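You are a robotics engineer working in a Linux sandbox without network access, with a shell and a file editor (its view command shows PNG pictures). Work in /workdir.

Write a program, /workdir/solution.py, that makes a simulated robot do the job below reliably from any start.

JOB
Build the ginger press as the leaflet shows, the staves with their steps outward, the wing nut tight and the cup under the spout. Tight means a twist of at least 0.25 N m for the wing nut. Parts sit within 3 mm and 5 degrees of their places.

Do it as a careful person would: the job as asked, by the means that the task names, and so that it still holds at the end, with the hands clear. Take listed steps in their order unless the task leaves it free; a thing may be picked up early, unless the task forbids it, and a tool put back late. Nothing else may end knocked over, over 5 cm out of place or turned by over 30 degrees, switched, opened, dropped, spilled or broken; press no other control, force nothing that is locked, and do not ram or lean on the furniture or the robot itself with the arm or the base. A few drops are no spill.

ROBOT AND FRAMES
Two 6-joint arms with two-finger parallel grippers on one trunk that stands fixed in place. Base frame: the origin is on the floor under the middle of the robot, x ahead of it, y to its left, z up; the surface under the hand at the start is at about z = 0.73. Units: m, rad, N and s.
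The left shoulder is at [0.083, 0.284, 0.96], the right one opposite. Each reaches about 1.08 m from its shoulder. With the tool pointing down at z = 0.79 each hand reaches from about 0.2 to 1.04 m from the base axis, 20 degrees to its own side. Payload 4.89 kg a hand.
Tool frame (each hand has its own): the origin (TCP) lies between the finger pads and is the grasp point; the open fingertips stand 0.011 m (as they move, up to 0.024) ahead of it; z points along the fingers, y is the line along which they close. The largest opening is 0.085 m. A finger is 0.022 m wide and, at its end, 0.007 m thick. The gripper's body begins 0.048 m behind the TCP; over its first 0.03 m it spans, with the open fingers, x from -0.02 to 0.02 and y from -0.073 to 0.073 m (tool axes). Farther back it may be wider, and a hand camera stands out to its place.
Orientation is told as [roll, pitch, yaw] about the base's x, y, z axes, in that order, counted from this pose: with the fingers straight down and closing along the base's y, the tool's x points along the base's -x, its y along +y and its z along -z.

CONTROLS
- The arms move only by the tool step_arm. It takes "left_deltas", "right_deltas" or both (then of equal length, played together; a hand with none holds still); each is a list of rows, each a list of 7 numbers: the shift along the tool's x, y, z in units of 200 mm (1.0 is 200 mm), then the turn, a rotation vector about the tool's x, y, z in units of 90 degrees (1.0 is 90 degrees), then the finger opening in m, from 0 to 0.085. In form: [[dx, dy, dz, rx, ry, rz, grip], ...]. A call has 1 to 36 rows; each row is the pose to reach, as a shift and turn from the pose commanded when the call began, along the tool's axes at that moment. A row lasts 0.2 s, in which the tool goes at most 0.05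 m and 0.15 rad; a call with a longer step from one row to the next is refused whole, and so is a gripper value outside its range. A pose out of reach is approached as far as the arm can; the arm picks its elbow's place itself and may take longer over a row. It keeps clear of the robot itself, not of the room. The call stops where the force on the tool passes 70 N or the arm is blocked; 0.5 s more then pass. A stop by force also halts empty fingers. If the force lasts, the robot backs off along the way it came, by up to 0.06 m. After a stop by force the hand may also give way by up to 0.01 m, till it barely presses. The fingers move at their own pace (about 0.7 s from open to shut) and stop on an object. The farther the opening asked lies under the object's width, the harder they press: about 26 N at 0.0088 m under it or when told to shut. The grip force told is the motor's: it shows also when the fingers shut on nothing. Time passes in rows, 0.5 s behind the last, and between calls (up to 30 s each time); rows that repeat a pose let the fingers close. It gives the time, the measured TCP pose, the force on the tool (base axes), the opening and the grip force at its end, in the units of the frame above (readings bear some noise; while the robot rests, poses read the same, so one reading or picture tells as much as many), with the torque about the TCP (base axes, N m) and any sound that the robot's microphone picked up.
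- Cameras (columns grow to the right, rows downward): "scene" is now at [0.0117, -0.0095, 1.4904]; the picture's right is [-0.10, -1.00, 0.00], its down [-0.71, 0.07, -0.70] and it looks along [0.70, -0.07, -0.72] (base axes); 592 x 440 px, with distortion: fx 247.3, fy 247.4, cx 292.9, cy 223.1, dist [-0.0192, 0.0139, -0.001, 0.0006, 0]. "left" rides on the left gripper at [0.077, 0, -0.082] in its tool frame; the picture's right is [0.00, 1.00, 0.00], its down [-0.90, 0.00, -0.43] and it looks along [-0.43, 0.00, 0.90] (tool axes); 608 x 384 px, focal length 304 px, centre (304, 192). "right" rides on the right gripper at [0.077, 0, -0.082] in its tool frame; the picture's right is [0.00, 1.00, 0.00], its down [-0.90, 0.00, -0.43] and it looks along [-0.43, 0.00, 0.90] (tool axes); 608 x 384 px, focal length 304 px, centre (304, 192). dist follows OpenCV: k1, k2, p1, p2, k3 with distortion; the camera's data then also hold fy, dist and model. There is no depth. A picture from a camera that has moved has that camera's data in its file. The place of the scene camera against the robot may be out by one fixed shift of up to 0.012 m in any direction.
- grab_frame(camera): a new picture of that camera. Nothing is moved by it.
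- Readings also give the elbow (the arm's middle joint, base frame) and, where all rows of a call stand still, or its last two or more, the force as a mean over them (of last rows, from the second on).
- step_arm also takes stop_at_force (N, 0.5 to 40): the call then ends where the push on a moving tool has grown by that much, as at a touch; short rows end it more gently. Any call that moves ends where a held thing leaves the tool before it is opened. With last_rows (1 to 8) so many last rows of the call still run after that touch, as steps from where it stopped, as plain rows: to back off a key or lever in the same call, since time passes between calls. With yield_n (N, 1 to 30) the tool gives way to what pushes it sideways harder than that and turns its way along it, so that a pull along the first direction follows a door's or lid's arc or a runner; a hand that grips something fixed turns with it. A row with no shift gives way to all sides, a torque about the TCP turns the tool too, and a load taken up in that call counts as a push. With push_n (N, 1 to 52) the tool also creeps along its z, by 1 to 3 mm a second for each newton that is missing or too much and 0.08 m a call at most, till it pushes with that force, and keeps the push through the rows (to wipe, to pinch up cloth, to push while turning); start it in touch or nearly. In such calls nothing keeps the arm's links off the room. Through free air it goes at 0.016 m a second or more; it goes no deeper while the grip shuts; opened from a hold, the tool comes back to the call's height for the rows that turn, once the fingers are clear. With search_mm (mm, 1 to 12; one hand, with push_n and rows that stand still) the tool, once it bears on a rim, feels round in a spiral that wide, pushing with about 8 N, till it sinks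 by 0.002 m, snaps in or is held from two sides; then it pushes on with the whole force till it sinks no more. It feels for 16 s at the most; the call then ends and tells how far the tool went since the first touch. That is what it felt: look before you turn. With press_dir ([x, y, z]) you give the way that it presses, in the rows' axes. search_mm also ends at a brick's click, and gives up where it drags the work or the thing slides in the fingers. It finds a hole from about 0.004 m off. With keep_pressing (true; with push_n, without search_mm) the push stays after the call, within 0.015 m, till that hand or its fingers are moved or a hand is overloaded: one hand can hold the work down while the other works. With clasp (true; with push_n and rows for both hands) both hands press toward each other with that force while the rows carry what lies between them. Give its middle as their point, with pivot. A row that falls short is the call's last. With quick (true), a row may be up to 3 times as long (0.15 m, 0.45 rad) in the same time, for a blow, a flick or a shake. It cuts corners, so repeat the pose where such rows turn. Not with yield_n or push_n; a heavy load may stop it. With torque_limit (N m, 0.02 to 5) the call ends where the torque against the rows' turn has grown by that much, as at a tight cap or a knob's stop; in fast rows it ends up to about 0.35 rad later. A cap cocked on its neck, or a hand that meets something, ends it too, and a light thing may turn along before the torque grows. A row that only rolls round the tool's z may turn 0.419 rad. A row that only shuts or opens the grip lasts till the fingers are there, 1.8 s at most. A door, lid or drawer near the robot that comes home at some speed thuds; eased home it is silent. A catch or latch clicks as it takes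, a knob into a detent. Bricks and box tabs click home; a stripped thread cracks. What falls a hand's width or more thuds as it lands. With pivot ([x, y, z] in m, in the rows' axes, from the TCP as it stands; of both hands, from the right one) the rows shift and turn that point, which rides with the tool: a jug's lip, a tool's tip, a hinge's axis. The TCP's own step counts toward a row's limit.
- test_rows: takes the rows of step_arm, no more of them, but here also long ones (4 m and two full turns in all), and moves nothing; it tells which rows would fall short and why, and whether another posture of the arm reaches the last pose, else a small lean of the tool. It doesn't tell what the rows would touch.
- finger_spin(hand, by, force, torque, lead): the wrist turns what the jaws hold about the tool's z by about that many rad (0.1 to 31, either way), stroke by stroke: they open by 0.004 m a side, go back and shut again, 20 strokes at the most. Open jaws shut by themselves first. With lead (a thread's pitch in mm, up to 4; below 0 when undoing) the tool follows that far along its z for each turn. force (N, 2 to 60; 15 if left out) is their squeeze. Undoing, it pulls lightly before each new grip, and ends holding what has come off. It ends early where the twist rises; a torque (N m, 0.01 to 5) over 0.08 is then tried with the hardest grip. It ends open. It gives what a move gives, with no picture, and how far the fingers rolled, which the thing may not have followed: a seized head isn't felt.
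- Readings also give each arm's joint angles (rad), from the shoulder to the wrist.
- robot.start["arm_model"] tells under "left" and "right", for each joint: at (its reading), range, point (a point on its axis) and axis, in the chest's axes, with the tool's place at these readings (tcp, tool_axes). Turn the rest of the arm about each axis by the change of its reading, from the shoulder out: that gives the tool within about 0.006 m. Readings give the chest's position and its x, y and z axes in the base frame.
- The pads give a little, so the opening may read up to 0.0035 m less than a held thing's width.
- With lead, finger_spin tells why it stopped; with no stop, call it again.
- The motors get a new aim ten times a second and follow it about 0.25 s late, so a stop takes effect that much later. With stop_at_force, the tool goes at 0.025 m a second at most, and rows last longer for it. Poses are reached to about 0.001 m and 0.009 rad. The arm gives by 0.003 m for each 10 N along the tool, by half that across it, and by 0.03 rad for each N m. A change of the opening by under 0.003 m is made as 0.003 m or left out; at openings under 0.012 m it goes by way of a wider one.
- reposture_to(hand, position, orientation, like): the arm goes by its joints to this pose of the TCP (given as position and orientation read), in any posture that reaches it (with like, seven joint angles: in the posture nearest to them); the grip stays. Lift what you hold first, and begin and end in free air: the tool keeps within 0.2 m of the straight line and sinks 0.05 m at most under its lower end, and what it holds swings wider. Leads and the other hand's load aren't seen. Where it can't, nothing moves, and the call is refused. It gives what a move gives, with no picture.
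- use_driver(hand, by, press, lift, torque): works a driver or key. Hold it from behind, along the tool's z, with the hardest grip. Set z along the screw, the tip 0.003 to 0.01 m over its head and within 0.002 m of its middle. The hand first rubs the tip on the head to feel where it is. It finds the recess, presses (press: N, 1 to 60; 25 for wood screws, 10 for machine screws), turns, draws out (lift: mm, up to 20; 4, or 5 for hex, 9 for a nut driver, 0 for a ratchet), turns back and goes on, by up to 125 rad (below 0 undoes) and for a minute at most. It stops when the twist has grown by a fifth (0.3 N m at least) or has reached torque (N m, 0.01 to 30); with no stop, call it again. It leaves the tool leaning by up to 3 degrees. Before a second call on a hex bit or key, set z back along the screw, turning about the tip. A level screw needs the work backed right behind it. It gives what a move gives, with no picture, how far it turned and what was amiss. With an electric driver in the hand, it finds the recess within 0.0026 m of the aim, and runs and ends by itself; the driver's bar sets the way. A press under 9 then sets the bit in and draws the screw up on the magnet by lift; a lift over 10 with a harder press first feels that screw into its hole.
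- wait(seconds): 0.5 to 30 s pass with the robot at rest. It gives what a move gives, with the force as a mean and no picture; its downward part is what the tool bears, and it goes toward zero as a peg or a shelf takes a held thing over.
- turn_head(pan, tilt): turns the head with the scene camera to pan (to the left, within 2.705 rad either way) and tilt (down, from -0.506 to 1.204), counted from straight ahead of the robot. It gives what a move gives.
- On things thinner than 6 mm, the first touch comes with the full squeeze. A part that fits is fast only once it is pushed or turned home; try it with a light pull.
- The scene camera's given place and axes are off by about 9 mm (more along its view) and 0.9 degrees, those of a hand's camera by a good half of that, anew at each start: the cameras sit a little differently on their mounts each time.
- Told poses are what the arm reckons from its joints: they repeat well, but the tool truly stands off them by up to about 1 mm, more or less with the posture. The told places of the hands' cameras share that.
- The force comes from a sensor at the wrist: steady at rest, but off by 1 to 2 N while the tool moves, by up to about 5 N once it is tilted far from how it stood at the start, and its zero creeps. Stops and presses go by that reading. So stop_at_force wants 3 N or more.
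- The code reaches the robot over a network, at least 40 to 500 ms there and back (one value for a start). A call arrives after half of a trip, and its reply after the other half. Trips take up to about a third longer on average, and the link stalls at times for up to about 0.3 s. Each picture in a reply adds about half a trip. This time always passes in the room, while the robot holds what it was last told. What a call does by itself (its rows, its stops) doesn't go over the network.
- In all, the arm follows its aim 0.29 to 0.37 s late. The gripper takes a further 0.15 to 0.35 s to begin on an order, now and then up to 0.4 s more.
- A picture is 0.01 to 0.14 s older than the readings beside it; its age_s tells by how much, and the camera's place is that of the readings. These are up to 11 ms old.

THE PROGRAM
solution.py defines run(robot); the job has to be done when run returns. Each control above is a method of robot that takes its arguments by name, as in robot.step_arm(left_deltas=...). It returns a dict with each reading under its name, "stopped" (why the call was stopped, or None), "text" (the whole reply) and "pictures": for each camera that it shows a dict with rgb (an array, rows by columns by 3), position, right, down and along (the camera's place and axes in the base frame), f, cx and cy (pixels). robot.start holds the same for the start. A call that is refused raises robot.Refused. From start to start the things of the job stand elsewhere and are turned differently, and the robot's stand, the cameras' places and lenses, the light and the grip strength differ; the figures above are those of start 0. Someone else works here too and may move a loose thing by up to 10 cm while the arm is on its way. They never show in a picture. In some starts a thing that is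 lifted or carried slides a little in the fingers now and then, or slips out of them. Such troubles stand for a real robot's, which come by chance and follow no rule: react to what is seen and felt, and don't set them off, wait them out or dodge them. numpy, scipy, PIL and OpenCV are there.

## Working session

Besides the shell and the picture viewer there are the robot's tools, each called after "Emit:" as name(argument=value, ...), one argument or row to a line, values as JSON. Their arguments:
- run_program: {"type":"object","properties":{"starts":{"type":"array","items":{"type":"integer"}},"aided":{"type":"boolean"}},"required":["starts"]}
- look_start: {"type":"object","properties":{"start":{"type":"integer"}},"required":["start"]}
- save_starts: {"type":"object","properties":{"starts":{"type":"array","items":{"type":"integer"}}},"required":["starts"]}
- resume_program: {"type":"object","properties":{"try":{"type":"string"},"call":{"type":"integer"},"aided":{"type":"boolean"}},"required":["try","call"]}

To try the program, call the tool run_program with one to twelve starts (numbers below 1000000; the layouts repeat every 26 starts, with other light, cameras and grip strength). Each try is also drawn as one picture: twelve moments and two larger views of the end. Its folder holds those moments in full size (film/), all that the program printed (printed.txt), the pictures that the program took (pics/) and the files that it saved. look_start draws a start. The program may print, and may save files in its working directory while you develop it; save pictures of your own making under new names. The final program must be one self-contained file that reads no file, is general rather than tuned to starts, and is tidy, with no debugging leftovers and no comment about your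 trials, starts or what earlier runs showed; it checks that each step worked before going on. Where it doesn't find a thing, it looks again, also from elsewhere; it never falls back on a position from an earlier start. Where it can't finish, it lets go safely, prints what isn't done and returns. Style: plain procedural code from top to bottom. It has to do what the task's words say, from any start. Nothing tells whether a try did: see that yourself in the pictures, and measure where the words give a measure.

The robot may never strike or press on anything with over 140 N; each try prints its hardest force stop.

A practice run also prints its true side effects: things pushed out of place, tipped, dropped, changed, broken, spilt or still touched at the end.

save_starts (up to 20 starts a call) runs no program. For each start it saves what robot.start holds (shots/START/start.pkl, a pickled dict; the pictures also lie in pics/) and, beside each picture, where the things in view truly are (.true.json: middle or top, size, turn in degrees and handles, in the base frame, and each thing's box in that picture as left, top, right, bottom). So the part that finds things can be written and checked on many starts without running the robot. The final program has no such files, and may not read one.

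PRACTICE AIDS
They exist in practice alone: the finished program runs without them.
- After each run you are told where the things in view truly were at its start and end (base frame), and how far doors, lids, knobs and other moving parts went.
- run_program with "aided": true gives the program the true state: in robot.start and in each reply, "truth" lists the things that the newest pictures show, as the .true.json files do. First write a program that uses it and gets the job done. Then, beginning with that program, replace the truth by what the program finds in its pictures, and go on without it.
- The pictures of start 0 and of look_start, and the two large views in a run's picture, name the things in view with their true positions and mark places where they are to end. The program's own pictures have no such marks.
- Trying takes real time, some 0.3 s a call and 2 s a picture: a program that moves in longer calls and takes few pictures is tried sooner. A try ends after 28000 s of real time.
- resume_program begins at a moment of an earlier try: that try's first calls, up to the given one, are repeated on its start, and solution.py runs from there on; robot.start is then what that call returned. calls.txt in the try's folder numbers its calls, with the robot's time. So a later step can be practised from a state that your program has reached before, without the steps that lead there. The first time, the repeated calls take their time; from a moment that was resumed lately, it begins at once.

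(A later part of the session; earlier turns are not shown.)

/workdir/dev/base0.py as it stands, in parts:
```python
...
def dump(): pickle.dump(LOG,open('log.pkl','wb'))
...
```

View /workdir/view/a.png

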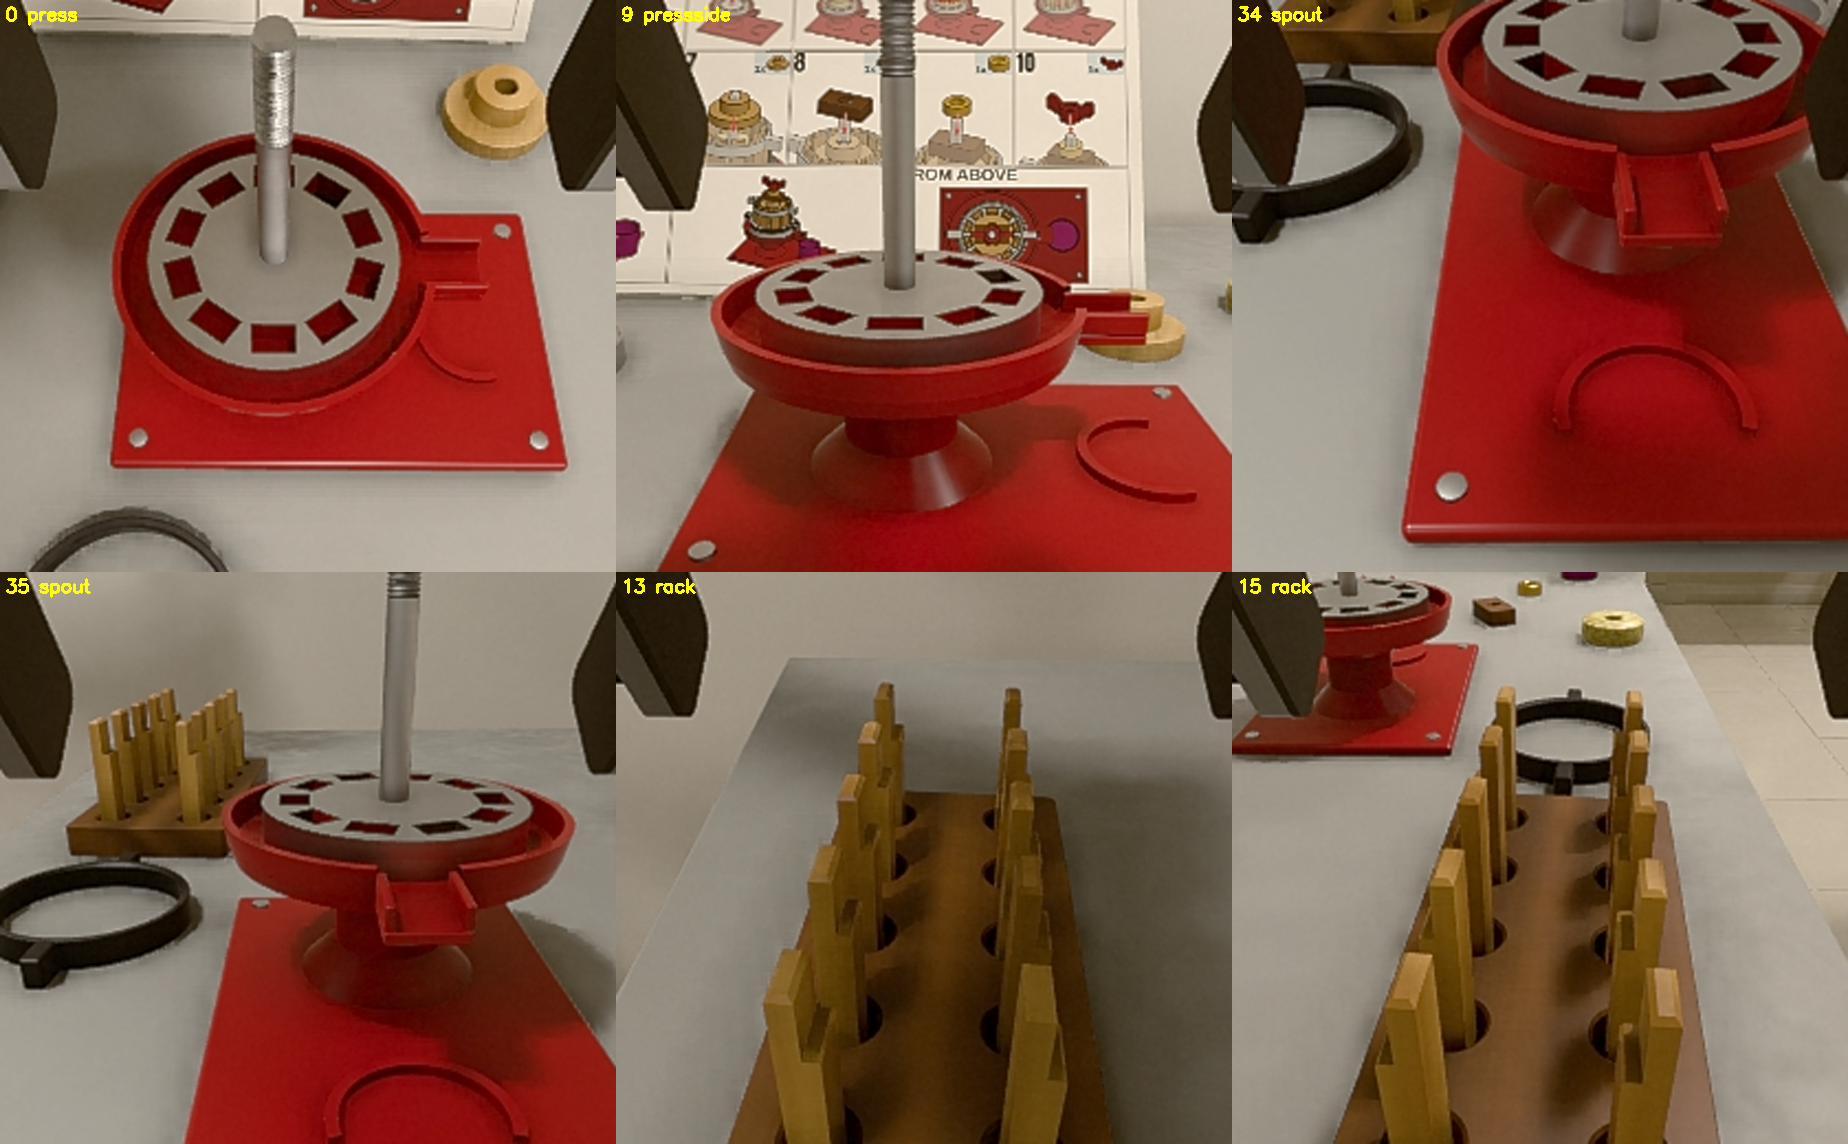

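View /workdir/view/b.png

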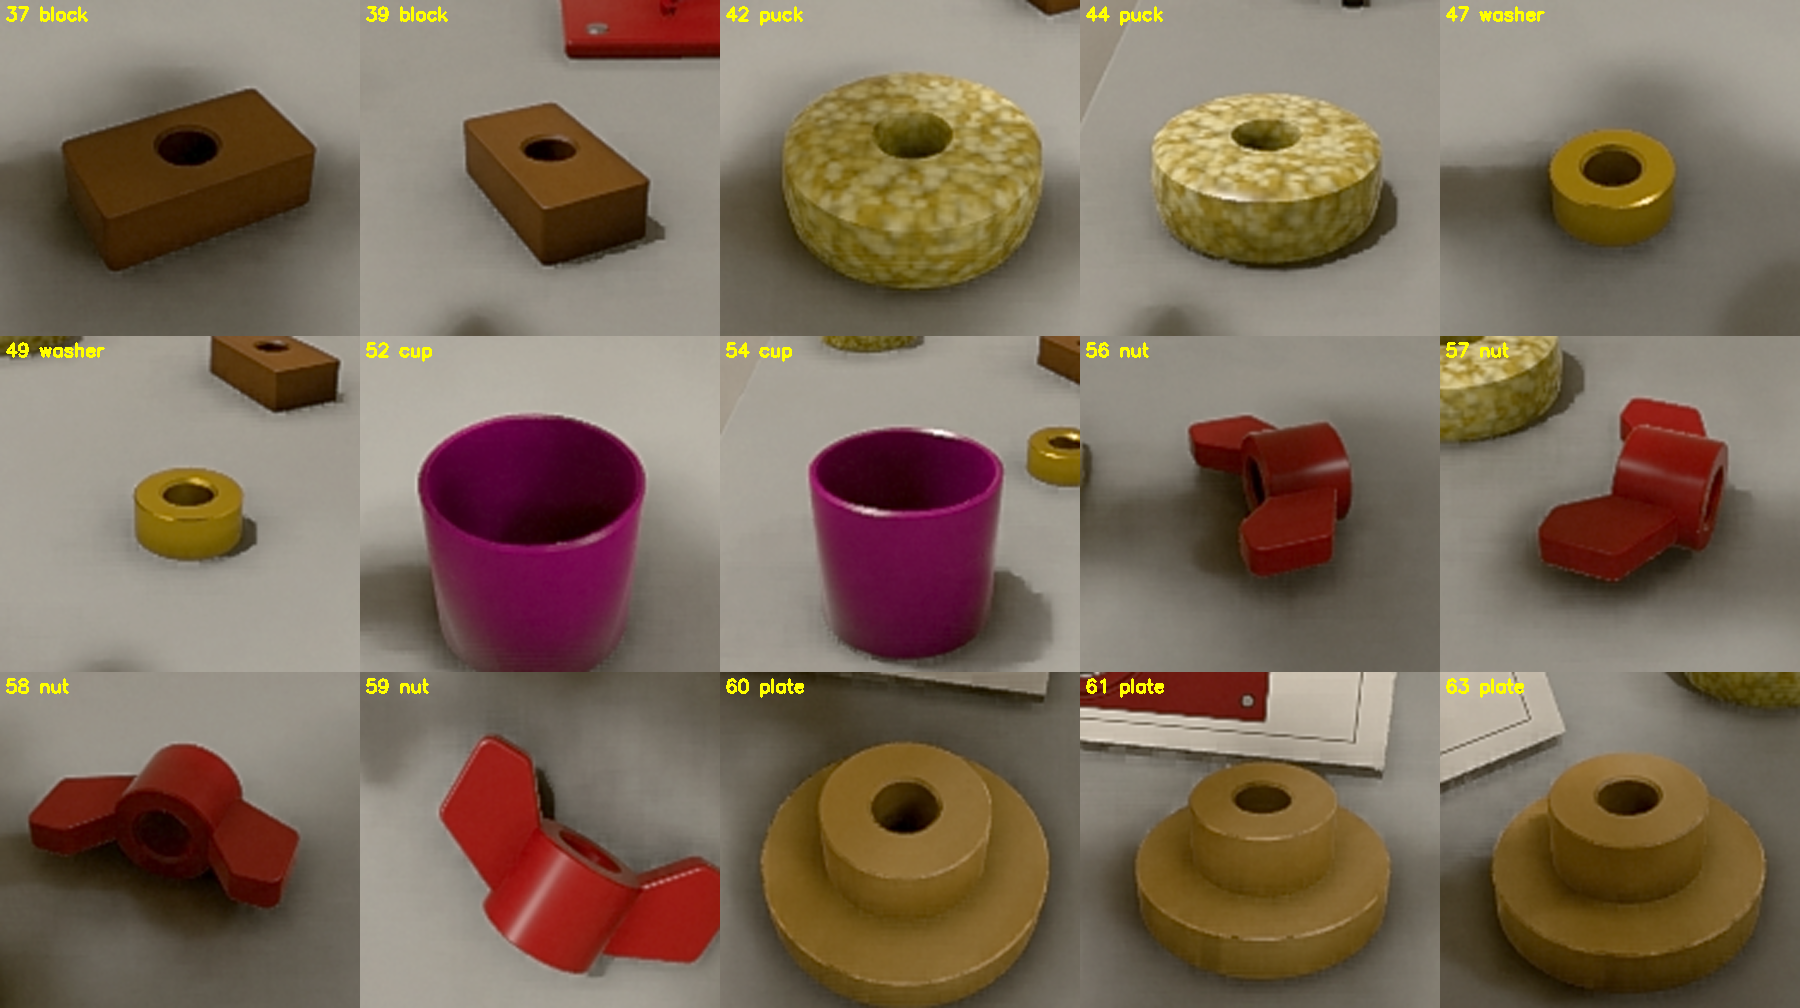

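```bash
cd /workdir; mkdir -p src; cat > src/p1_geom.py <<'E'
"""Builds the ginger press: pucks, staves, hoops, plate, block, washer, wing nut, cup.

Parts are found by fitting their solid models to the hand cameras' pictures. Poses are 4x4 matrices in the base frame.
"""
import cv2
import numpy as np
from scipy.spatial.transform import Rotation

UP = np.array([0.0, 0.0, 1.0])
DEG = np.pi / 180


# ---------------------------------------------------------------- poses

def frame(position=(0, 0, 0), turn=(0, 0, 0)):
    """A pose from a position and a rotation vector."""
    pose = np.eye(4)
    pose[:3, :3] = Rotation.from_rotvec(np.asarray(turn, float)).as_matrix()
    pose[:3, 3] = position
    return pose


def flat(x, y, z, yaw=0.0):
    return frame((x, y, z), (0, 0, yaw))


def inverse(pose):
    out = np.eye(4)
    out[:3, :3] = pose[:3, :3].T
    out[:3, 3] = -pose[:3, :3].T @ pose[:3, 3]
    return out


def carry(pose, points):
    return np.asarray(points, float) @ pose[:3, :3].T + pose[:3, 3]


def shifted(pose, shift):
    out = pose.copy()
    out[:3, 3] += shift
    return out


def nudged(pose, step):
    """The pose shifted by step[:3] and turned about its own origin by step[3:], in base axes."""
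    out = shifted(pose, step[:3])
    out[:3, :3] = Rotation.from_rotvec(np.asarray(step[3:], float)).as_matrix() @ pose[:3, :3]
    return out


def difference(goal, pose):
    """The step that nudges pose to goal."""
    turn = Rotation.from_matrix(goal[:3, :3] @ pose[:3, :3].T).as_rotvec()
    return np.r_[goal[:3, 3] - pose[:3, 3], turn]


def yaw_of(pose):
    return np.arctan2(pose[1, 0], pose[0, 0])


def tilt_of(pose):
    return np.arccos(np.clip(pose[2, 2], -1, 1))


def wrap(angle, period=2 * np.pi):
    return (angle + period / 2) % period - period / 2


def unit(vectors):
    return vectors / (np.linalg.norm(vectors, axis=-1, keepdims=True) + 1e-12)


def norm(vector):
    return float(np.linalg.norm(vector))


# ---------------------------------------------------------------- solids

def circle(radius, x=0.0, y=0.0, sides=32):
    angles = np.arange(sides) * 2 * np.pi / sides
    radius = radius * (1 + (np.pi / sides) ** 2 / 3)
    return np.c_[x + radius * np.cos(angles), y + radius * np.sin(angles)]


def rectangle(x0, x1, y0, y1):
    return np.array([[x0, y0], [x1, y0], [x1, y1], [x0, y1]], float)


def prism(outline, z0, z1, hole=None, pose=np.eye(4), step=0.0015):
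    """A convex outline drawn up from z0 to z1, with an optional convex hole.

    It holds its bounding planes, and points along its edges: each row is a point, its tangent, the normals of the
    two faces that meet there and a kind (0 smooth, 1 sharp, 2 rim of the hole).
    """
    planes, edges = [], []
    for inner, corners in enumerate([outline] if hole is None else [outline, hole]):
        corners = np.asarray(corners, float)
        corners = np.c_[corners, np.zeros(len(corners))]
        if np.cross(corners[1] - corners[0], corners[2] - corners[1])[2] < 0:
            corners = corners[::-1]
        sides = np.roll(corners, -1, 0) - corners
        normals = unit(np.cross(sides, UP))
        bounds = np.c_[normals, (normals * corners).sum(1)]
        planes.append(bounds if inner else np.vstack([bounds, [0, 0, 1, z1], [0, 0, -1, -z0]]))
        for k, (corner, side, normal) in enumerate(zip(corners, sides, normals)):
            count = max(1, round(norm(side) / step))
            for share in (np.arange(count) + 0.5) / count:
                for z, face in ((z0, -UP), (z1, UP)):
                    edges.append([*(corner + share * side + z * UP), *unit(side), *face,
                                  *(-normal if inner else normal), 1 + inner])
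            count = 0 if inner else max(1, round((z1 - z0) / step))
            for share in (np.arange(count) + 0.5) / max(count, 1):
                edges.append([*(corner + (z0 + share * (z1 - z0)) * UP), *UP, *normals[k - 1], *normal,
                              normal @ normals[k - 1] < 0.9])
    return moved([dict(planes=planes, edges=np.array(edges, float))], pose)[0]


def box(x0, x1, y0, y1, z0, z1, **options):
    return prism(rectangle(x0, x1, y0, y1), z0, z1, **options)


def moved(solids, pose):
    out = []
    for solid in solids:
        planes = []
        for bounds in solid["planes"]:
            normals = bounds[:, :3] @ pose[:3, :3].T
            planes.append(np.c_[normals, bounds[:, 3] + normals @ pose[:3, 3]])
        edges = solid["edges"].copy()
        edges[:, :12] = (edges[:, :12].reshape(-1, 3) @ pose[:3, :3].T).reshape(-1, 12)
        edges[:, :3] += pose[:3, 3]
        out.append(dict(planes=planes, edges=edges))
    return out


def first_hit(solids, eye, rays, grow=0.0):
    """For each ray from eye, the multiple of it at which it enters a solid; infinite where it enters none."""
    nearest = np.full(len(rays), np.inf)
    for solid in solids:
        spans = []
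        for bounds, sign in zip(solid["planes"], (1, -1)):
            slope = rays @ bounds[:, :3].T
            slope[np.abs(slope) < 1e-12] = 1e-12
            reach = (bounds[:, 3] + sign * grow - bounds[:, :3] @ eye) / slope
            spans.append((np.where(slope < 0, reach, -np.inf).max(1), np.where(slope > 0, reach, np.inf).min(1)))
        enter, leave = spans[0]
        if len(spans) > 1:
            enter = np.where((spans[1][0] <= enter) & (enter <= spans[1][1]), spans[1][1], enter)
        nearest = np.where((enter < leave) & (enter > 0), np.minimum(nearest, enter), nearest)
    return nearest


def gap(solids, points):
    """A lower bound of each point's distance to the solids; below zero inside."""
    nearest = np.full(len(points), np.inf)
    for solid in solids:
        depth = [(points @ bounds[:, :3].T - bounds[:, 3]).max(1) for bounds in solid["planes"]]
        nearest = np.minimum(nearest, depth[0] if len(depth) == 1 else np.maximum(depth[0], -depth[1]))
    return nearest

E
cat > dev/m1.py <<'E'
import sys,pickle; sys.path.insert(0,'/workdir/src')
from p1_geom import *
from scipy.optimize import least_squares
from scipy.ndimage import map_coordinates
L=pickle.load(open('/workdir/dev/log10.pkl','rb'))
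def told(p):
    T=np.eye(4); T[:3,:3]=Rotation.from_matrix(np.c_[p['right'],p['down'],p['along']]).as_matrix(); T[:3,3]=p['position']; return T
def proj(T,P,f=304.3,c=(303.5,191.5)):
    q=carry(inverse(T),P); return q[:,:2]/q[:,2:]*f+c
def ray(T,uv,f=304.3,c=(303.5,191.5)):
    return np.c_[(np.atleast_2d(uv)-c)/f,np.ones(len(np.atleast_2d(uv)))]@T[:3,:3].T
def slots(im):
    a=im.astype(float); red=(a[...,0]-a[...,1])/(a[...,0]+a[...,1]+10)
    g=((red<0.2)&(a[...,1]>45)).astype(np.uint8)
    cs,hi=cv2.findContours(g,cv2.RETR_CCOMP,cv2.CHAIN_APPROX_NONE)
    best=[]
    for i in range(len(cs)):
        if hi[0][i][3]>=0: continue
        ch=[j for j in range(len(cs)) if hi[0][j][3]==i and 25<cv2.contourArea(cs[j])<700]
        ch=[j for j in ch if red[int(cs[j][:,0,1].mean()),int(cs[j][:,0,0].mean())]>0.2 or 1]
        if len(ch)>=5 and cv2.contourArea(cs[i])<25000 and len(ch)>len(best): best=ch
    out=[]
    for j in best:
        m=np.zeros(g.shape,np.uint8); cv2.drawContours(m,cs,j,1,-1); m=cv2.dilate(m,np.ones((3,3)))>0
        G=a[...,1]; hi_,lo=np.percentile(G[m],90),np.percentile(G[m],25)
        w=np.clip((hi_-G)/(hi_-lo)*2-0.5,0,1)*m; v,u=np.nonzero(m)
        out.append([(w[m]*u).sum()/w.sum(),(w[m]*v).sum()/w.sum(),w.sum()])
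    return np.array(out)
if __name__=='__main__':
    obs=[]
    for i,l in enumerate(L):
        if l['tag']!='press': continue
        s=slots(l['pic']['rgb']); T=told(l['pic'])
        if len(s)<5: print(i,'few'); continue
        s=s[abs(s[:,2]/np.median(s[:,2])-1)<0.45]
        r=ray(T,s[:,:2]); P=T[:3,3]+r*((0.805-T[2,3])/r[:,2])[:,None]
        c=np.linalg.lstsq(np.c_[2*P[:,:2],np.ones(len(P))],(P[:,:2]**2).sum(1),rcond=None)[0]
        k=np.round(np.arctan2(P[:,1]-c[1],P[:,0]-c[0])/(36*DEG)); print(i,len(s),c[:2].round(4),np.sqrt(c[2]+c[:2]@c[:2]).round(4))
        obs.append((i,l['cam'],T,s[:,:2],k))
    for hands in (['left'],['right'],['left','right']):
      for free in (0,1):
        def res(x):
            o=[]
            for i,h,T,uv,k in obs:
                if h not in hands: continue
                m=x[5:11] if h=='left' else x[11:17]
                a=x[3]+k*36*DEG; P=np.c_[x[0]+x[4]*np.cos(a),x[1]+x[4]*np.sin(a),x[2]+0*a]
                o.append((proj(T@frame(m[:3],m[3:]),P,304.3+free*x[17])-uv).ravel())
            return np.r_[np.concatenate(o),x[5:]*np.r_[[10]*12,0.01]]
        s=least_squares(res,np.r_[0.8,-0.01,0.805,0,0.036,np.zeros(13)],loss='soft_l1',f_scale=0.5)
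        print(hands,'rms',np.sqrt(np.mean(s.fun**2)).round(3),s.x.round(4))
        if not free: X=s.x
    pickle.dump(X,open('/workdir/dev/cal10.pkl','wb'))
E
python3 dev/m1.py
```

```text
0 few
1 few
2 few
3 few
4 few
5 5 [ 1.0183 -0.0142] 0.0271
6 few
7 few
8 4 [ 1.0235 -0.072 ] 0.0135
25 few
26 few
27 5 [ 1.0321 -0.0697] 0.0174
28 few
29 few
30 few
31 few
32 few
33 few
['left'] rms 2.705 [ 1.0818 -0.0669  0.7571 -0.1072  0.0233  0.1273  0.0286  0.0212  0.0827
 -0.2304 -0.0285  0.      0.      0.      0.      0.      0.      0.    ]
['left'] rms 2.55 [ 1.01850e+00 -2.58000e-02  8.97500e-01 -4.00000e-02  1.67000e-02
  7.96000e-02  1.26700e-01  5.34000e-02  2.65900e-01 -1.98500e-01
 -2.07000e-02  0.00000e+00 -0.00000e+00 -0.00000e+00 -0.00000e+00
  0.00000e+00  0.00000e+00 -9.35925e+01]
['right'] rms 1.09 [ 1.6637  0.0364  0.1397  0.0027  0.0728  0.     -0.      0.      0.
  0.     -0.      0.     -0.      0.      0.0262  0.0243  0.0106  0.    ]
['right'] rms 1.074 [ 9.79400e-01 -7.56000e-02  8.30200e-01  2.59000e-02  1.51000e-02
 -0.00000e+00 -0.00000e+00  0.00000e+00 -0.00000e+00  0.00000e+00
  0.00000e+00  0.00000e+00 -0.00000e+00  0.00000e+00  2.03000e-02
  2.01000e-02  9.00000e-03  3.48947e+01]
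['left', 'right'] rms 2.506 [ 1.1068 -0.0537  0.7305 -0.0307  0.025   0.1258  0.0095  0.0102  0.0677
 -0.1851 -0.0873 -0.0089  0.0115  0.0063  0.0121  0.0093  0.0251  0.    ]
['left', 'right'] rms 2.415 [ 1.16210e+00 -8.18000e-02  7.39800e-01 -4.89000e-02  2.84000e-02
  1.39700e-01  6.35000e-02  3.77000e-02  1.93100e-01 -1.96100e-01
 -3.16000e-02 -2.51000e-02  6.30000e-03  5.70000e-03  4.24000e-02
  2.71000e-02  1.31000e-02 -5.83371e+01]
```

```bash
cd /workdir; cat > dev/m2.py <<'E'
import sys,pickle; sys.path.insert(0,'/workdir/src')
from p1_geom import *
from scipy.optimize import least_squares
L=pickle.load(open('/workdir/dev/log10.pkl','rb'))
def told(p):
    T=np.eye(4); T[:3,:3]=Rotation.from_matrix(np.c_[p['right'],p['down'],p['along']]).as_matrix(); T[:3,3]=p['position']; return T
def proj(T,P,f=304.3,c=(303.5,191.5)):
    q=carry(inverse(T),P); return q[:,:2]/q[:,2:]*f+c
def ray(T,uv,f=304.3,c=(303.5,191.5)):
    return np.c_[(np.atleast_2d(uv)-c)/f,np.ones(len(np.atleast_2d(uv)))]@T[:3,:3].T
def search(img,uv,n,reach,signed=False):
    s=np.arange(-reach-1.5,reach+1.51,0.5); t=np.c_[-n[:,1],n[:,0]]
    prof=0
    for k in (-1,0,1):
        g=(uv[:,None]+s[None,:,None]*n[:,None]+k*t[:,None]).astype(np.float32)
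        prof=prof+cv2.remap(img,g[...,0],g[...,1],cv2.INTER_LINEAR).reshape(len(uv),len(s),-1)/3
    d=prof[:,2:]-prof[:,:-2]; s=s[1:-1]
    g=np.maximum(-d[...,0],0) if signed else np.linalg.norm(d,axis=2)
    k=1+np.argmax(g[:,1:-1]*np.exp(-0.5*(s[1:-1]/reach)**2),1); i=np.arange(len(uv))
    a,b,c=g[i,k-1],g[i,k],g[i,k+1]; ok=(b>=a)&(b>=c)
    return s[k]+0.25*(a-c)/np.minimum(a-2*b+c,-1e-6)*ok,b*ok
def press_pts(R,sr,st,Rd):
    P=[];T=[]
    for k in range(10):
        A=flat(0,0,0,k*36*DEG)
        for u in (-.55,-.18,.18,.55):
            for p,t in (((R+sr,u*st,0),(0,-1,0)),((R-sr,u*st,0),(0,1,0)),((R+u*sr,st,0),(1,0,0)),((R+u*sr,-st,0),(-1,0,0))):
                P.append(carry(A,p)); T.append(A[:3,:3]@t)
    for a in np.arange(80)*4.5*DEG: P.append([Rd*np.cos(a),Rd*np.sin(a),0]); T.append([-np.sin(a),np.cos(a),0])
    return np.array(P),np.array(T)
def draw(im,uvs,sc=3,col=(0,255,0)):
    for u in uvs:
        cv2.circle(im,(int(((u[0]+.5)*sc-.5)*16),int(((u[1]+.5)*sc-.5)*16)),12,col,-1,cv2.LINE_AA,4)
if __name__=='__main__':
    idx=[i for i,l in enumerate(L) if l['tag']=='press']+[9]
    # independent 2D alignment per view
    P,T=press_pts(0.0365,0.006,0.0085,0.048); obs=[]
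    for i in idx:
        C=told(L[i]['pic']); g=cv2.GaussianBlur(L[i]['pic']['rgb'][...,1].astype(np.float32),(0,0),1.0)
        uv=proj(C,P+[0.81,-0.01,0.805]); d=unit(proj(C,P+1e-4*T+[0.81,-0.01,0.805])-uv); n=np.c_[-d[:,1],d[:,0]]
        if ((uv[-1]-uv.mean(0))@n[-1])<0: n=-n
        best=(-1,)
        for sc in (0.92,0.96,1,1.04,1.08):
          u2=uv.mean(0)+(uv-uv.mean(0))*sc
          K=np.zeros(g.shape,np.float32); off=np.round(uv.mean(0))
          K=np.zeros((201,201),np.float32)
          for sg in (1,-1):
            q=np.round(u2-off+100-sg*1.5*n).astype(int); np.add.at(K,(q[:,1],q[:,0]),sg)
          r=cv2.filter2D(g,-1,K); o=off.astype(int); w=r[o[1]-40:o[1]+41,o[0]-40:o[0]+41]; k=np.unravel_index(w.argmax(),w.shape)
          if w.max()>best[0]: best=(w.max(),u2+np.array(k[::-1])-40,sc)
        obs.append(best[1]); print(i,int(best[0]),best[2],end='; ')
    def cam(x,i):
        m=x[8:14] if L[i]['cam']=='left' else x[14:20]
        return told(L[i]['pic'])@frame(m[:3],m[3:])
    x=np.r_[0.81,-0.01,0.805,0,0.0365,0.006,0.0085,0.048,np.zeros(13)]
    def r0(y):
        z=x.copy(); z[:4]=y[:4]; z[8:20]=y[4:]
        return np.r_[np.concatenate([(proj(cam(z,i),carry(flat(*z[:4]),P))-o).ravel() for i,o in zip(idx,obs)]),y[4:]*300]
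    y=least_squares(r0,np.r_[x[:4],x[8:20]]).x; x[:4]=y[:4]; x[8:20]=y[4:]; print(x.round(4))
    for free in (0,0,0,0,1,0):
      for reach in (3,2):
        M=[]
        for i in idx:
            P,T=press_pts(*x[4:8]); W=flat(*x[:4]); C=cam(x,i)
            uv=proj(C,carry(W,P),304.3+x[20]); d=unit(proj(C,carry(W,P+1e-4*T),304.3+x[20])-uv); n=np.c_[-d[:,1],d[:,0]]
            if ((uv[-1]-uv.mean(0))@n[-1])<0: n=-n
            s,w=search(L[i]['pic']['rgb'].astype(np.float32)@np.float32([.3,.59,.11]),uv,n,reach,True)
            eye=carry(inverse(W),C[:3,3]); vis=np.isinf(first_hit([prism(circle(0.0075),0,0.13)],eye,P-eye))
            M.append((i,uv+s[:,None]*n,n,(w>12)*vis))
        def r1(x):
            P,T=press_pts(*x[4:8]); Q=carry(flat(*x[:4]),P)
            return np.r_[np.concatenate([((proj(cam(x,i),Q,304.3+x[20]*free)-t)*n).sum(1)*w for i,t,n,w in M]),x[20]*(1-free)]
        s=least_squares(r1,x,loss='soft_l1',f_scale=0.3,x_scale='jac'); x=s.x
      print('rms',np.median(abs(s.fun[s.fun!=0])).round(3),(x*1000).round(2).tolist())
    pickle.dump(x,open('/workdir/dev/cal10.pkl','wb'))
    for i,t,n,w in M:
        P,T=press_pts(*x[4:8]); Q=carry(flat(*x[:4]),P)
        r=least_squares(lambda d:((proj(cam(x,i),Q+d)-t)*n).sum(1)*w,np.zeros(3),loss='soft_l1',f_scale=.3)
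        print(i,L[i]['cam'],(r.x*1000).round(2),np.median(abs(r.fun[w>0])).round(3),int(w.sum()))
E
python3 dev/m2.py
```

```text
0 15315 1.04; 1 15366 1.04; 2 20143 1.08; 3 16295 1.08; 4 14095 1.08; 5 19050 1.08; 6 15136 0.96; 7 11993 1.04; 8 13438 1.08; 25 13459 1.04; 26 10572 1.04; 27 13536 1.08; 28 13872 1.08; 29 10938 1.08; 30 11827 1.04; 31 13901 1; 32 14291 1.08; 33 15915 1.08; 9 12269 0.96; [ 0.8283 -0.0048  0.8081 -0.0063  0.0365  0.006   0.0085  0.048   0.0047
  0.0048  0.0118  0.0082  0.0037  0.0014 -0.0009  0.0048  0.012   0.0159
  0.016   0.0098  0.    ]
rms 0.15 [830.02, -4.19, 809.76, 1.11, 38.62, 5.9, 8.69, 51.47, 3.7, 0.01, -0.3, -15.51, 8.84, -7.35, 2.42, 0.59, 0.98, -5.64, 4.69, 9.58, 0.0]
rms 0.15 [830.02, -4.19, 809.75, 0.85, 38.62, 5.89, 8.68, 51.46, 3.75, 0.01, -0.25, -15.46, 8.68, -7.21, 2.47, 0.61, 1.04, -5.5, 4.5, 9.73, 0.0]
rms 0.15 [830.01, -4.2, 809.76, 0.7, 38.61, 5.89, 8.68, 51.44, 3.78, 0.03, -0.18, -15.4, 8.55, -7.08, 2.47, 0.6, 1.11, -5.59, 4.46, 9.91, 0.0]
rms 0.149 [830.02, -4.2, 809.76, 0.84, 38.62, 5.89, 8.69, 51.46, 3.75, 0.01, -0.28, -15.46, 8.65, -7.12, 2.46, 0.61, 1.01, -5.55, 4.5, 9.84, 0.0]
rms 0.15 [830.04, -4.19, 809.73, 0.94, 38.66, 5.9, 8.7, 51.5, 3.77, 0.04, 0.71, -15.29, 8.63, -7.31, 2.42, 0.68, 2.0, -5.19, 4.68, 9.68, -1454.42]
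rms 0.15 [830.02, -4.19, 809.76, 0.82, 38.63, 5.9, 8.69, 51.47, 3.75, 0.02, -0.31, -15.43, 8.68, -7.21, 2.44, 0.62, 0.99, -5.52, 4.58, 9.83, 0.0]
0 left [ 0.6  -0.16 -0.42] 0.068 205
1 left [ 0.41 -0.31 -0.47] 0.077 211
2 left [ 0.3  -0.01 -0.52] 0.09 213
3 left [ 0.16  0.09 -0.09] 0.154 204
4 left [ 0.01 -0.12 -0.22] 0.106 209
5 left [ 0.08 -0.46 -0.37] 0.072 218
6 left [ 1.32  0.1  -0.86] 0.074 212
7 left [ 0.5   0.17 -0.72] 0.071 207
8 left [ 0.39  0.09 -0.57] 0.067 205
25 right [-0.38  0.12  0.3 ] 0.075 209
26 right [-0.45 -0.23  0.6 ] 0.067 204
27 right [-0.28 -0.08  0.54] 0.08 208
28 right [-0.29 -0.03  0.63] 0.087 208
29 right [ 0.13 -0.06  0.79] 0.115 203
30 right [ 0.15 -0.09 -0.07] 0.083 211
31 right [0.04 0.05 0.01] 0.067 219
32 right [-0.54  0.24  0.5 ] 0.064 211
33 right [-0.41  0.21  0.75] 0.08 215
9 left [ 0.34  0.01 -0.11] 0.086 212
```

```bash
cd /workdir; cat > src/p3_fit.py <<'E'

# ---------------------------------------------------------------- fitting models to pictures

def project(view, points):
    local = carry(inverse(view["camera"]), points)
    return local[:, :2] / np.maximum(local[:, 2:], 1e-3) * view["f"] + view["centre"]


def rays_through(view, pixels):
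    pixels = np.atleast_2d(pixels)
    return np.c_[(pixels - view["centre"]) / view["f"], np.ones(len(pixels))] @ view["camera"][:3, :3].T


def on_level(view, pixels, z):
    """Where the pixels' rays meet the height z."""
    eye, rays = view["camera"][:3, 3], rays_through(view, pixels)
    return eye + rays * ((z - eye[2]) / np.minimum(rays[:, 2], -1e-3))[:, None]


def sample(image, pixels):
    grid = np.asarray(pixels, np.float32).reshape(len(pixels), -1, 2)
    values = cv2.remap(image, grid[..., 0], grid[..., 1], cv2.INTER_LINEAR, borderMode=cv2.BORDER_REPLICATE)
    return values.reshape(np.shape(pixels)[:-1] + image.shape[2:])


def visible_edges(view, model, pose, blockers=()):
    """The model's edge points in plain sight: their rows, pixels, normals in the picture and which lie on its outline.

    On the outline the normal points away from the model.
    """
    edges = np.vstack([solid["edges"] for solid in model])
    eye = view["camera"][:3, 3]
    own_eye = carry(inverse(pose), eye)
    towards = unit(own_eye - edges[:, :3])
    first, second = (edges[:, 6:9] * towards).sum(1), (edges[:, 9:12] * towards).sum(1)
    crease = (np.minimum(first, second) > 0.12) & (edges[:, 12] > 0)
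    rows = np.flatnonzero((first * second < 0) | crease)
    rows = rows[first_hit(model, own_eye, edges[rows, :3] - own_eye, -0.0002) > 0.999]
    points = carry(pose, edges[rows, :3])
    pixels = project(view, points)
    along = unit(project(view, points + 1e-4 * edges[rows, 3:6] @ pose[:3, :3].T) - pixels)
    normals = np.c_[-along[:, 1], along[:, 0]]
    depth = carry(inverse(view["camera"]), points)[:, 2]
    height, width = view["rgb"].shape[:2]
    keep = (depth > 0.03) & np.all((pixels > 5) & (pixels < [width - 6, height - 6]), axis=1)
    keep &= first_hit(list(blockers) + view["gripper"], eye, points - eye, 0.0006) > 0.985
    sides = [np.isfinite(first_hit(model, own_eye, rays_through(view, pixels + way * normals) @ pose[:3, :3]))
             for way in (-1.5, 1.5)]
    normals[sides[1] & ~sides[0]] *= -1
    outline = sides[0] != sides[1]
    keep &= first_hit(view["gripper"], eye, rays_through(view, pixels + 2.5 * normals)) > depth * 0.985
    return rows[keep], pixels[keep], normals[keep], outline[keep]


def find_edges(image, pixels, normals, reach, falling=False):
    """The offset along each normal of the best edge within reach pixels, and its strength."""
    offsets = np.arange(-reach - 1.5, reach + 1.51, 0.5)
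    lines = pixels[:, None] + offsets[None, :, None] * normals[:, None]
    across = np.c_[-normals[:, 1], normals[:, 0]][:, None]
    profile = sum(sample(image, lines + k * across) for k in (-1, 0, 1)).reshape(len(pixels), len(offsets), -1) / 3
    change, offsets = profile[:, 2:] - profile[:, :-2], offsets[1:-1]
    slope = np.maximum(-change[..., 0], 0) if falling else np.sqrt((change ** 2).mean(2))
    best = 1 + np.argmax(slope[:, 1:-1] * np.exp(-0.5 * (offsets[1:-1] / reach) ** 2), axis=1)
    before, peak, after = (slope[np.arange(len(pixels)), best + k] for k in (-1, 0, 1))
    true_peak = (peak >= before) & (peak >= after)
    fine = 0.25 * (before - after) / np.minimum(before - 2 * peak + after, -1e-6)
    return offsets[best] + fine * true_peak, peak * true_peak


def match_edges(view, model, pose, reach, mask=None, blockers=()):
    """Pairs model edge points with picture edges: rows, points, target pixels, normals and weights.

    With a mask (the part's colour) only the outline is paired, with the mask's border.
    """
    rows, pixels, normals, outline = visible_edges(view, model, pose, blockers)
    if mask is not None:
        rows, pixels, normals, outline = rows[outline], pixels[outline], normals[outline], outline[outline]
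    points = np.vstack([solid["edges"] for solid in model])[rows, :3]
    if not len(rows):
        return rows, points, pixels, normals, np.zeros(0)
    if mask is None:
        offsets, strength = find_edges(view["tone"], pixels, normals, reach)
        weights = np.clip(strength / 0.08 - 0.25, 0, 1) * np.where(outline, 1.0, 0.6)
    else:
        offsets, strength = find_edges(mask, pixels, normals, reach, falling=True)
        weights = np.clip(strength / 0.12 - 0.25, 0, 1)
    return rows, points, pixels + offsets[:, None] * normals, normals, weights


def solve(misfit, weights, spread, start, scale):
    """Robust least squares: the parameters that make misfit small, with a prior of the given spread round zero."""
    x = np.array(start, float)
    slopes = np.array([(misfit(x + 1e-6 * axis) - misfit(x)) / 1e-6 for axis in np.eye(len(x))]).T
    prior = np.diag((2 * scale / np.asarray(spread, float)) ** 2)
    for _ in range(6):
        errors = misfit(x)
        weighted = slopes.T * (weights / (1 + (errors / scale) ** 2))
        x = x - np.linalg.solve(weighted @ slopes + prior, weighted @ errors + prior @ x)
    return x
E
cat > dev/m3.py <<'E'
import sys,pickle; sys.path.insert(0,'/workdir/src')
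exec(open('/workdir/src/p1_geom.py').read()); exec(open('/workdir/src/p3_fit.py').read())
L=pickle.load(open('/workdir/dev/log10.pkl','rb')); X=pickle.load(open('/workdir/dev/cal10.pkl','rb'))
def told(p):
    T=np.eye(4); T[:3,:3]=Rotation.from_matrix(np.c_[p['right'],p['down'],p['along']]).as_matrix(); T[:3,3]=p['position']; return T
def V(i):
    l=L[i]; m=X[8:14] if l['cam']=='left' else X[14:20]
    rgb=l['pic']['rgb']
    return dict(camera=shifted(told(l['pic'])@frame(m[:3],m[3:]),[-.0004,0,.0007] if l['cam']=='left' else [.0003,0,-.0002]),f=304.3,centre=np.array([303.5,191.5]),rgb=rgb,tone=np.sqrt(rgb.astype(np.float32)/np.median(rgb))*2,gripper=[],i=i)
def overlay(vs,fn,out,sc=3,w=150,h=140,cols=5):
    ims=[]
    for v in vs:
        model,pose=fn(v) if callable(fn) else fn
        r,px,n,o=visible_edges(v,model,pose); c=np.round((px.min(0)+px.max(0))/2).astype(int)
        im=cv2.getRectSubPix(np.ascontiguousarray(v['rgb'][...,::-1]),(w,h),(c[0]-.5,c[1]-.5)); im=(255*(im/255.)**0.7).astype(np.uint8)
        im=cv2.resize(im,None,fx=sc,fy=sc,interpolation=cv2.INTER_CUBIC)
        for u,k in zip(px-c+[w/2,h/2],o): cv2.circle(im,(int(((u[0]+.5)*sc-.5)*16),int(((u[1]+.5)*sc-.5)*16)),13,(0,255,0) if k else (255,255,0),-1,cv2.LINE_AA,4)
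        ims.append(im[::-1,::-1])
    while len(ims)%cols: ims.append(ims[0]*0)
    im=np.vstack([np.hstack(ims[i:i+cols]) for i in range(0,len(ims),cols)])
    if out: cv2.imwrite(out,im)
    return im
def fitdims(build,x,vs,reaches=(8,5,3,2,2,1.5,1.5),spread=0.003,chroma=0):
    x=np.array(x,float); x0=x.copy()
    for it,reach in enumerate(reaches):
        model,pose=build(x)
        def mask(v):
            a=v['rgb'].astype(np.float32); a/=np.median(a.reshape(-1,3),0); return cv2.GaussianBlur(np.clip((a.max(2)-a.min(2))/(a.max(2)+.1)*2,0,1),(0,0),1)
        M=[match_edges(v,model,pose,reach,mask(v) if it<chroma else None) for v in vs]
        def err(x):
            model,pose=build(x); E=np.vstack([s['edges'] for s in model])
            return np.concatenate([((project(v,carry(pose,E[m[0],:3]))-m[2])*m[3]).sum(1) for v,m in zip(vs,M)])
        e=err(x); J=np.array([(err(x+1e-8*a)-e)/1e-8 for a in np.eye(len(x))]).T; w=np.concatenate([m[4] for m in M])
        x=x0+solve(lambda d:e+J@(d+x0-x),w,np.broadcast_to(spread,x.shape),x-x0,max(0.4,reach/4))
    print('med',np.median(abs(e[w>0.5])).round(2),(x*1000).round(2).tolist()); return x
def tri(*obs):
    A=0;B=0
    for i,u,v in obs:
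        w=V(i); r=unit(rays_through(w,[607-u,383-v])[0]); M=np.eye(3)-np.outer(r,r); A=A+M; B=B+M@w['camera'][:3,3]
    return np.linalg.solve(A,B)
E
cat > dev/m4.py <<'E'
exec(open('/workdir/dev/m3.py').read())
out=[]
def go(name,build,x,ids,**k):
    vs=[V(i) for i in ids]; print(name,end=' '); x=fitdims(build,x,vs,**k); out.append(overlay(vs[:4],build(x),None,sc=2,w=200,h=170,cols=4)); return x
go('puck',lambda x:([prism(circle(x[2]),0,x[3],circle(x[4]))],flat(x[0],x[1],x[5])),[.64,-.177,.0285,.02,.008,.73],range(41,46),chroma=2)
go('block',lambda x:([box(-x[2],x[2],-x[3],x[3],0,x[4],hole=circle(x[5]))],flat(x[0],x[1],x[7],x[6]*10)),[.753,-.24,.025,.014,.016,.007,.2025,.73],range(36,41),chroma=2)
go('washer',lambda x:([prism(circle(x[2]),0,x[3],circle(x[4]))],flat(x[0],x[1],x[5])),[.72,-.35,.014,.012,.007,.73],range(46,51),chroma=3,reaches=(14,8,5,3,2,1.5,1.5))
go('cup',lambda x:([prism(circle(x[2]),0,x[3],circle(x[4]))],flat(x[0],x[1],x[5])),[.66,-.435,.024,.045,.022,.73],range(51,56),chroma=3,reaches=(14,8,5,3,2,1.5,1.5))
go('plate',lambda x:([prism(circle(x[2]),0,x[3],circle(.006)),prism(circle(x[4]),x[3],x[5],circle(x[6]))],flat(x[0],x[1],x[7])),[.972,-.136,.03,.012,.016,.028,.007,.73],range(60,66),chroma=2)
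hoop=lambda x:([prism(circle(x[2],sides=64),0,x[3],circle(x[4],sides=64)),box(-x[5],x[5],x[2],x[6],x[9],x[10]),box(-x[5],x[5],-x[6],-x[2],x[9],x[10])],flat(x[0],x[1],x[8],x[7]*10))
go('wide',hoop,[.687,.054,.0495,.015,.045,.005,.0675,.3054,.73,0.0,.015],range(17,21),reaches=(4,3,2,2,1.5,1.5))
go('narrow',hoop,[.926,.196,.045,.015,.040,.005,.063,-.1082,.73,0.0,.015],range(21,25),reaches=(4,3,2,2,1.5,1.5))
cv2.imwrite('/workdir/view/a.png',np.vstack(out[2:]))
E
python3 dev/m4.py
```

```text
puck med 0.32 [639.87, -176.76, 28.89, 16.37, 7.55, 730.92]
block med 0.4 [753.01, -239.14, 25.6, 14.17, 15.76, 6.84, 201.78, 729.5]
washer med 0.4 [719.92, -346.18, 14.24, 11.13, 6.8, 729.22]
cup med 0.4 [659.38, -430.73, 24.5, 42.96, 22.95, 730.78]
plate med 0.38 [971.8, -134.69, 31.4, 11.08, 17.43, 27.5, 6.44, 729.53]
wide med 0.24 [686.35, 54.98, 51.2, 12.84, 46.52, 4.55, 68.29, 305.71, 731.14, -0.7, 12.96]
narrow med 0.34 [925.19, 196.53, 46.5, 12.36, 41.68, 4.74, 63.33, -107.89, 731.45, -0.44, 13.19]
```

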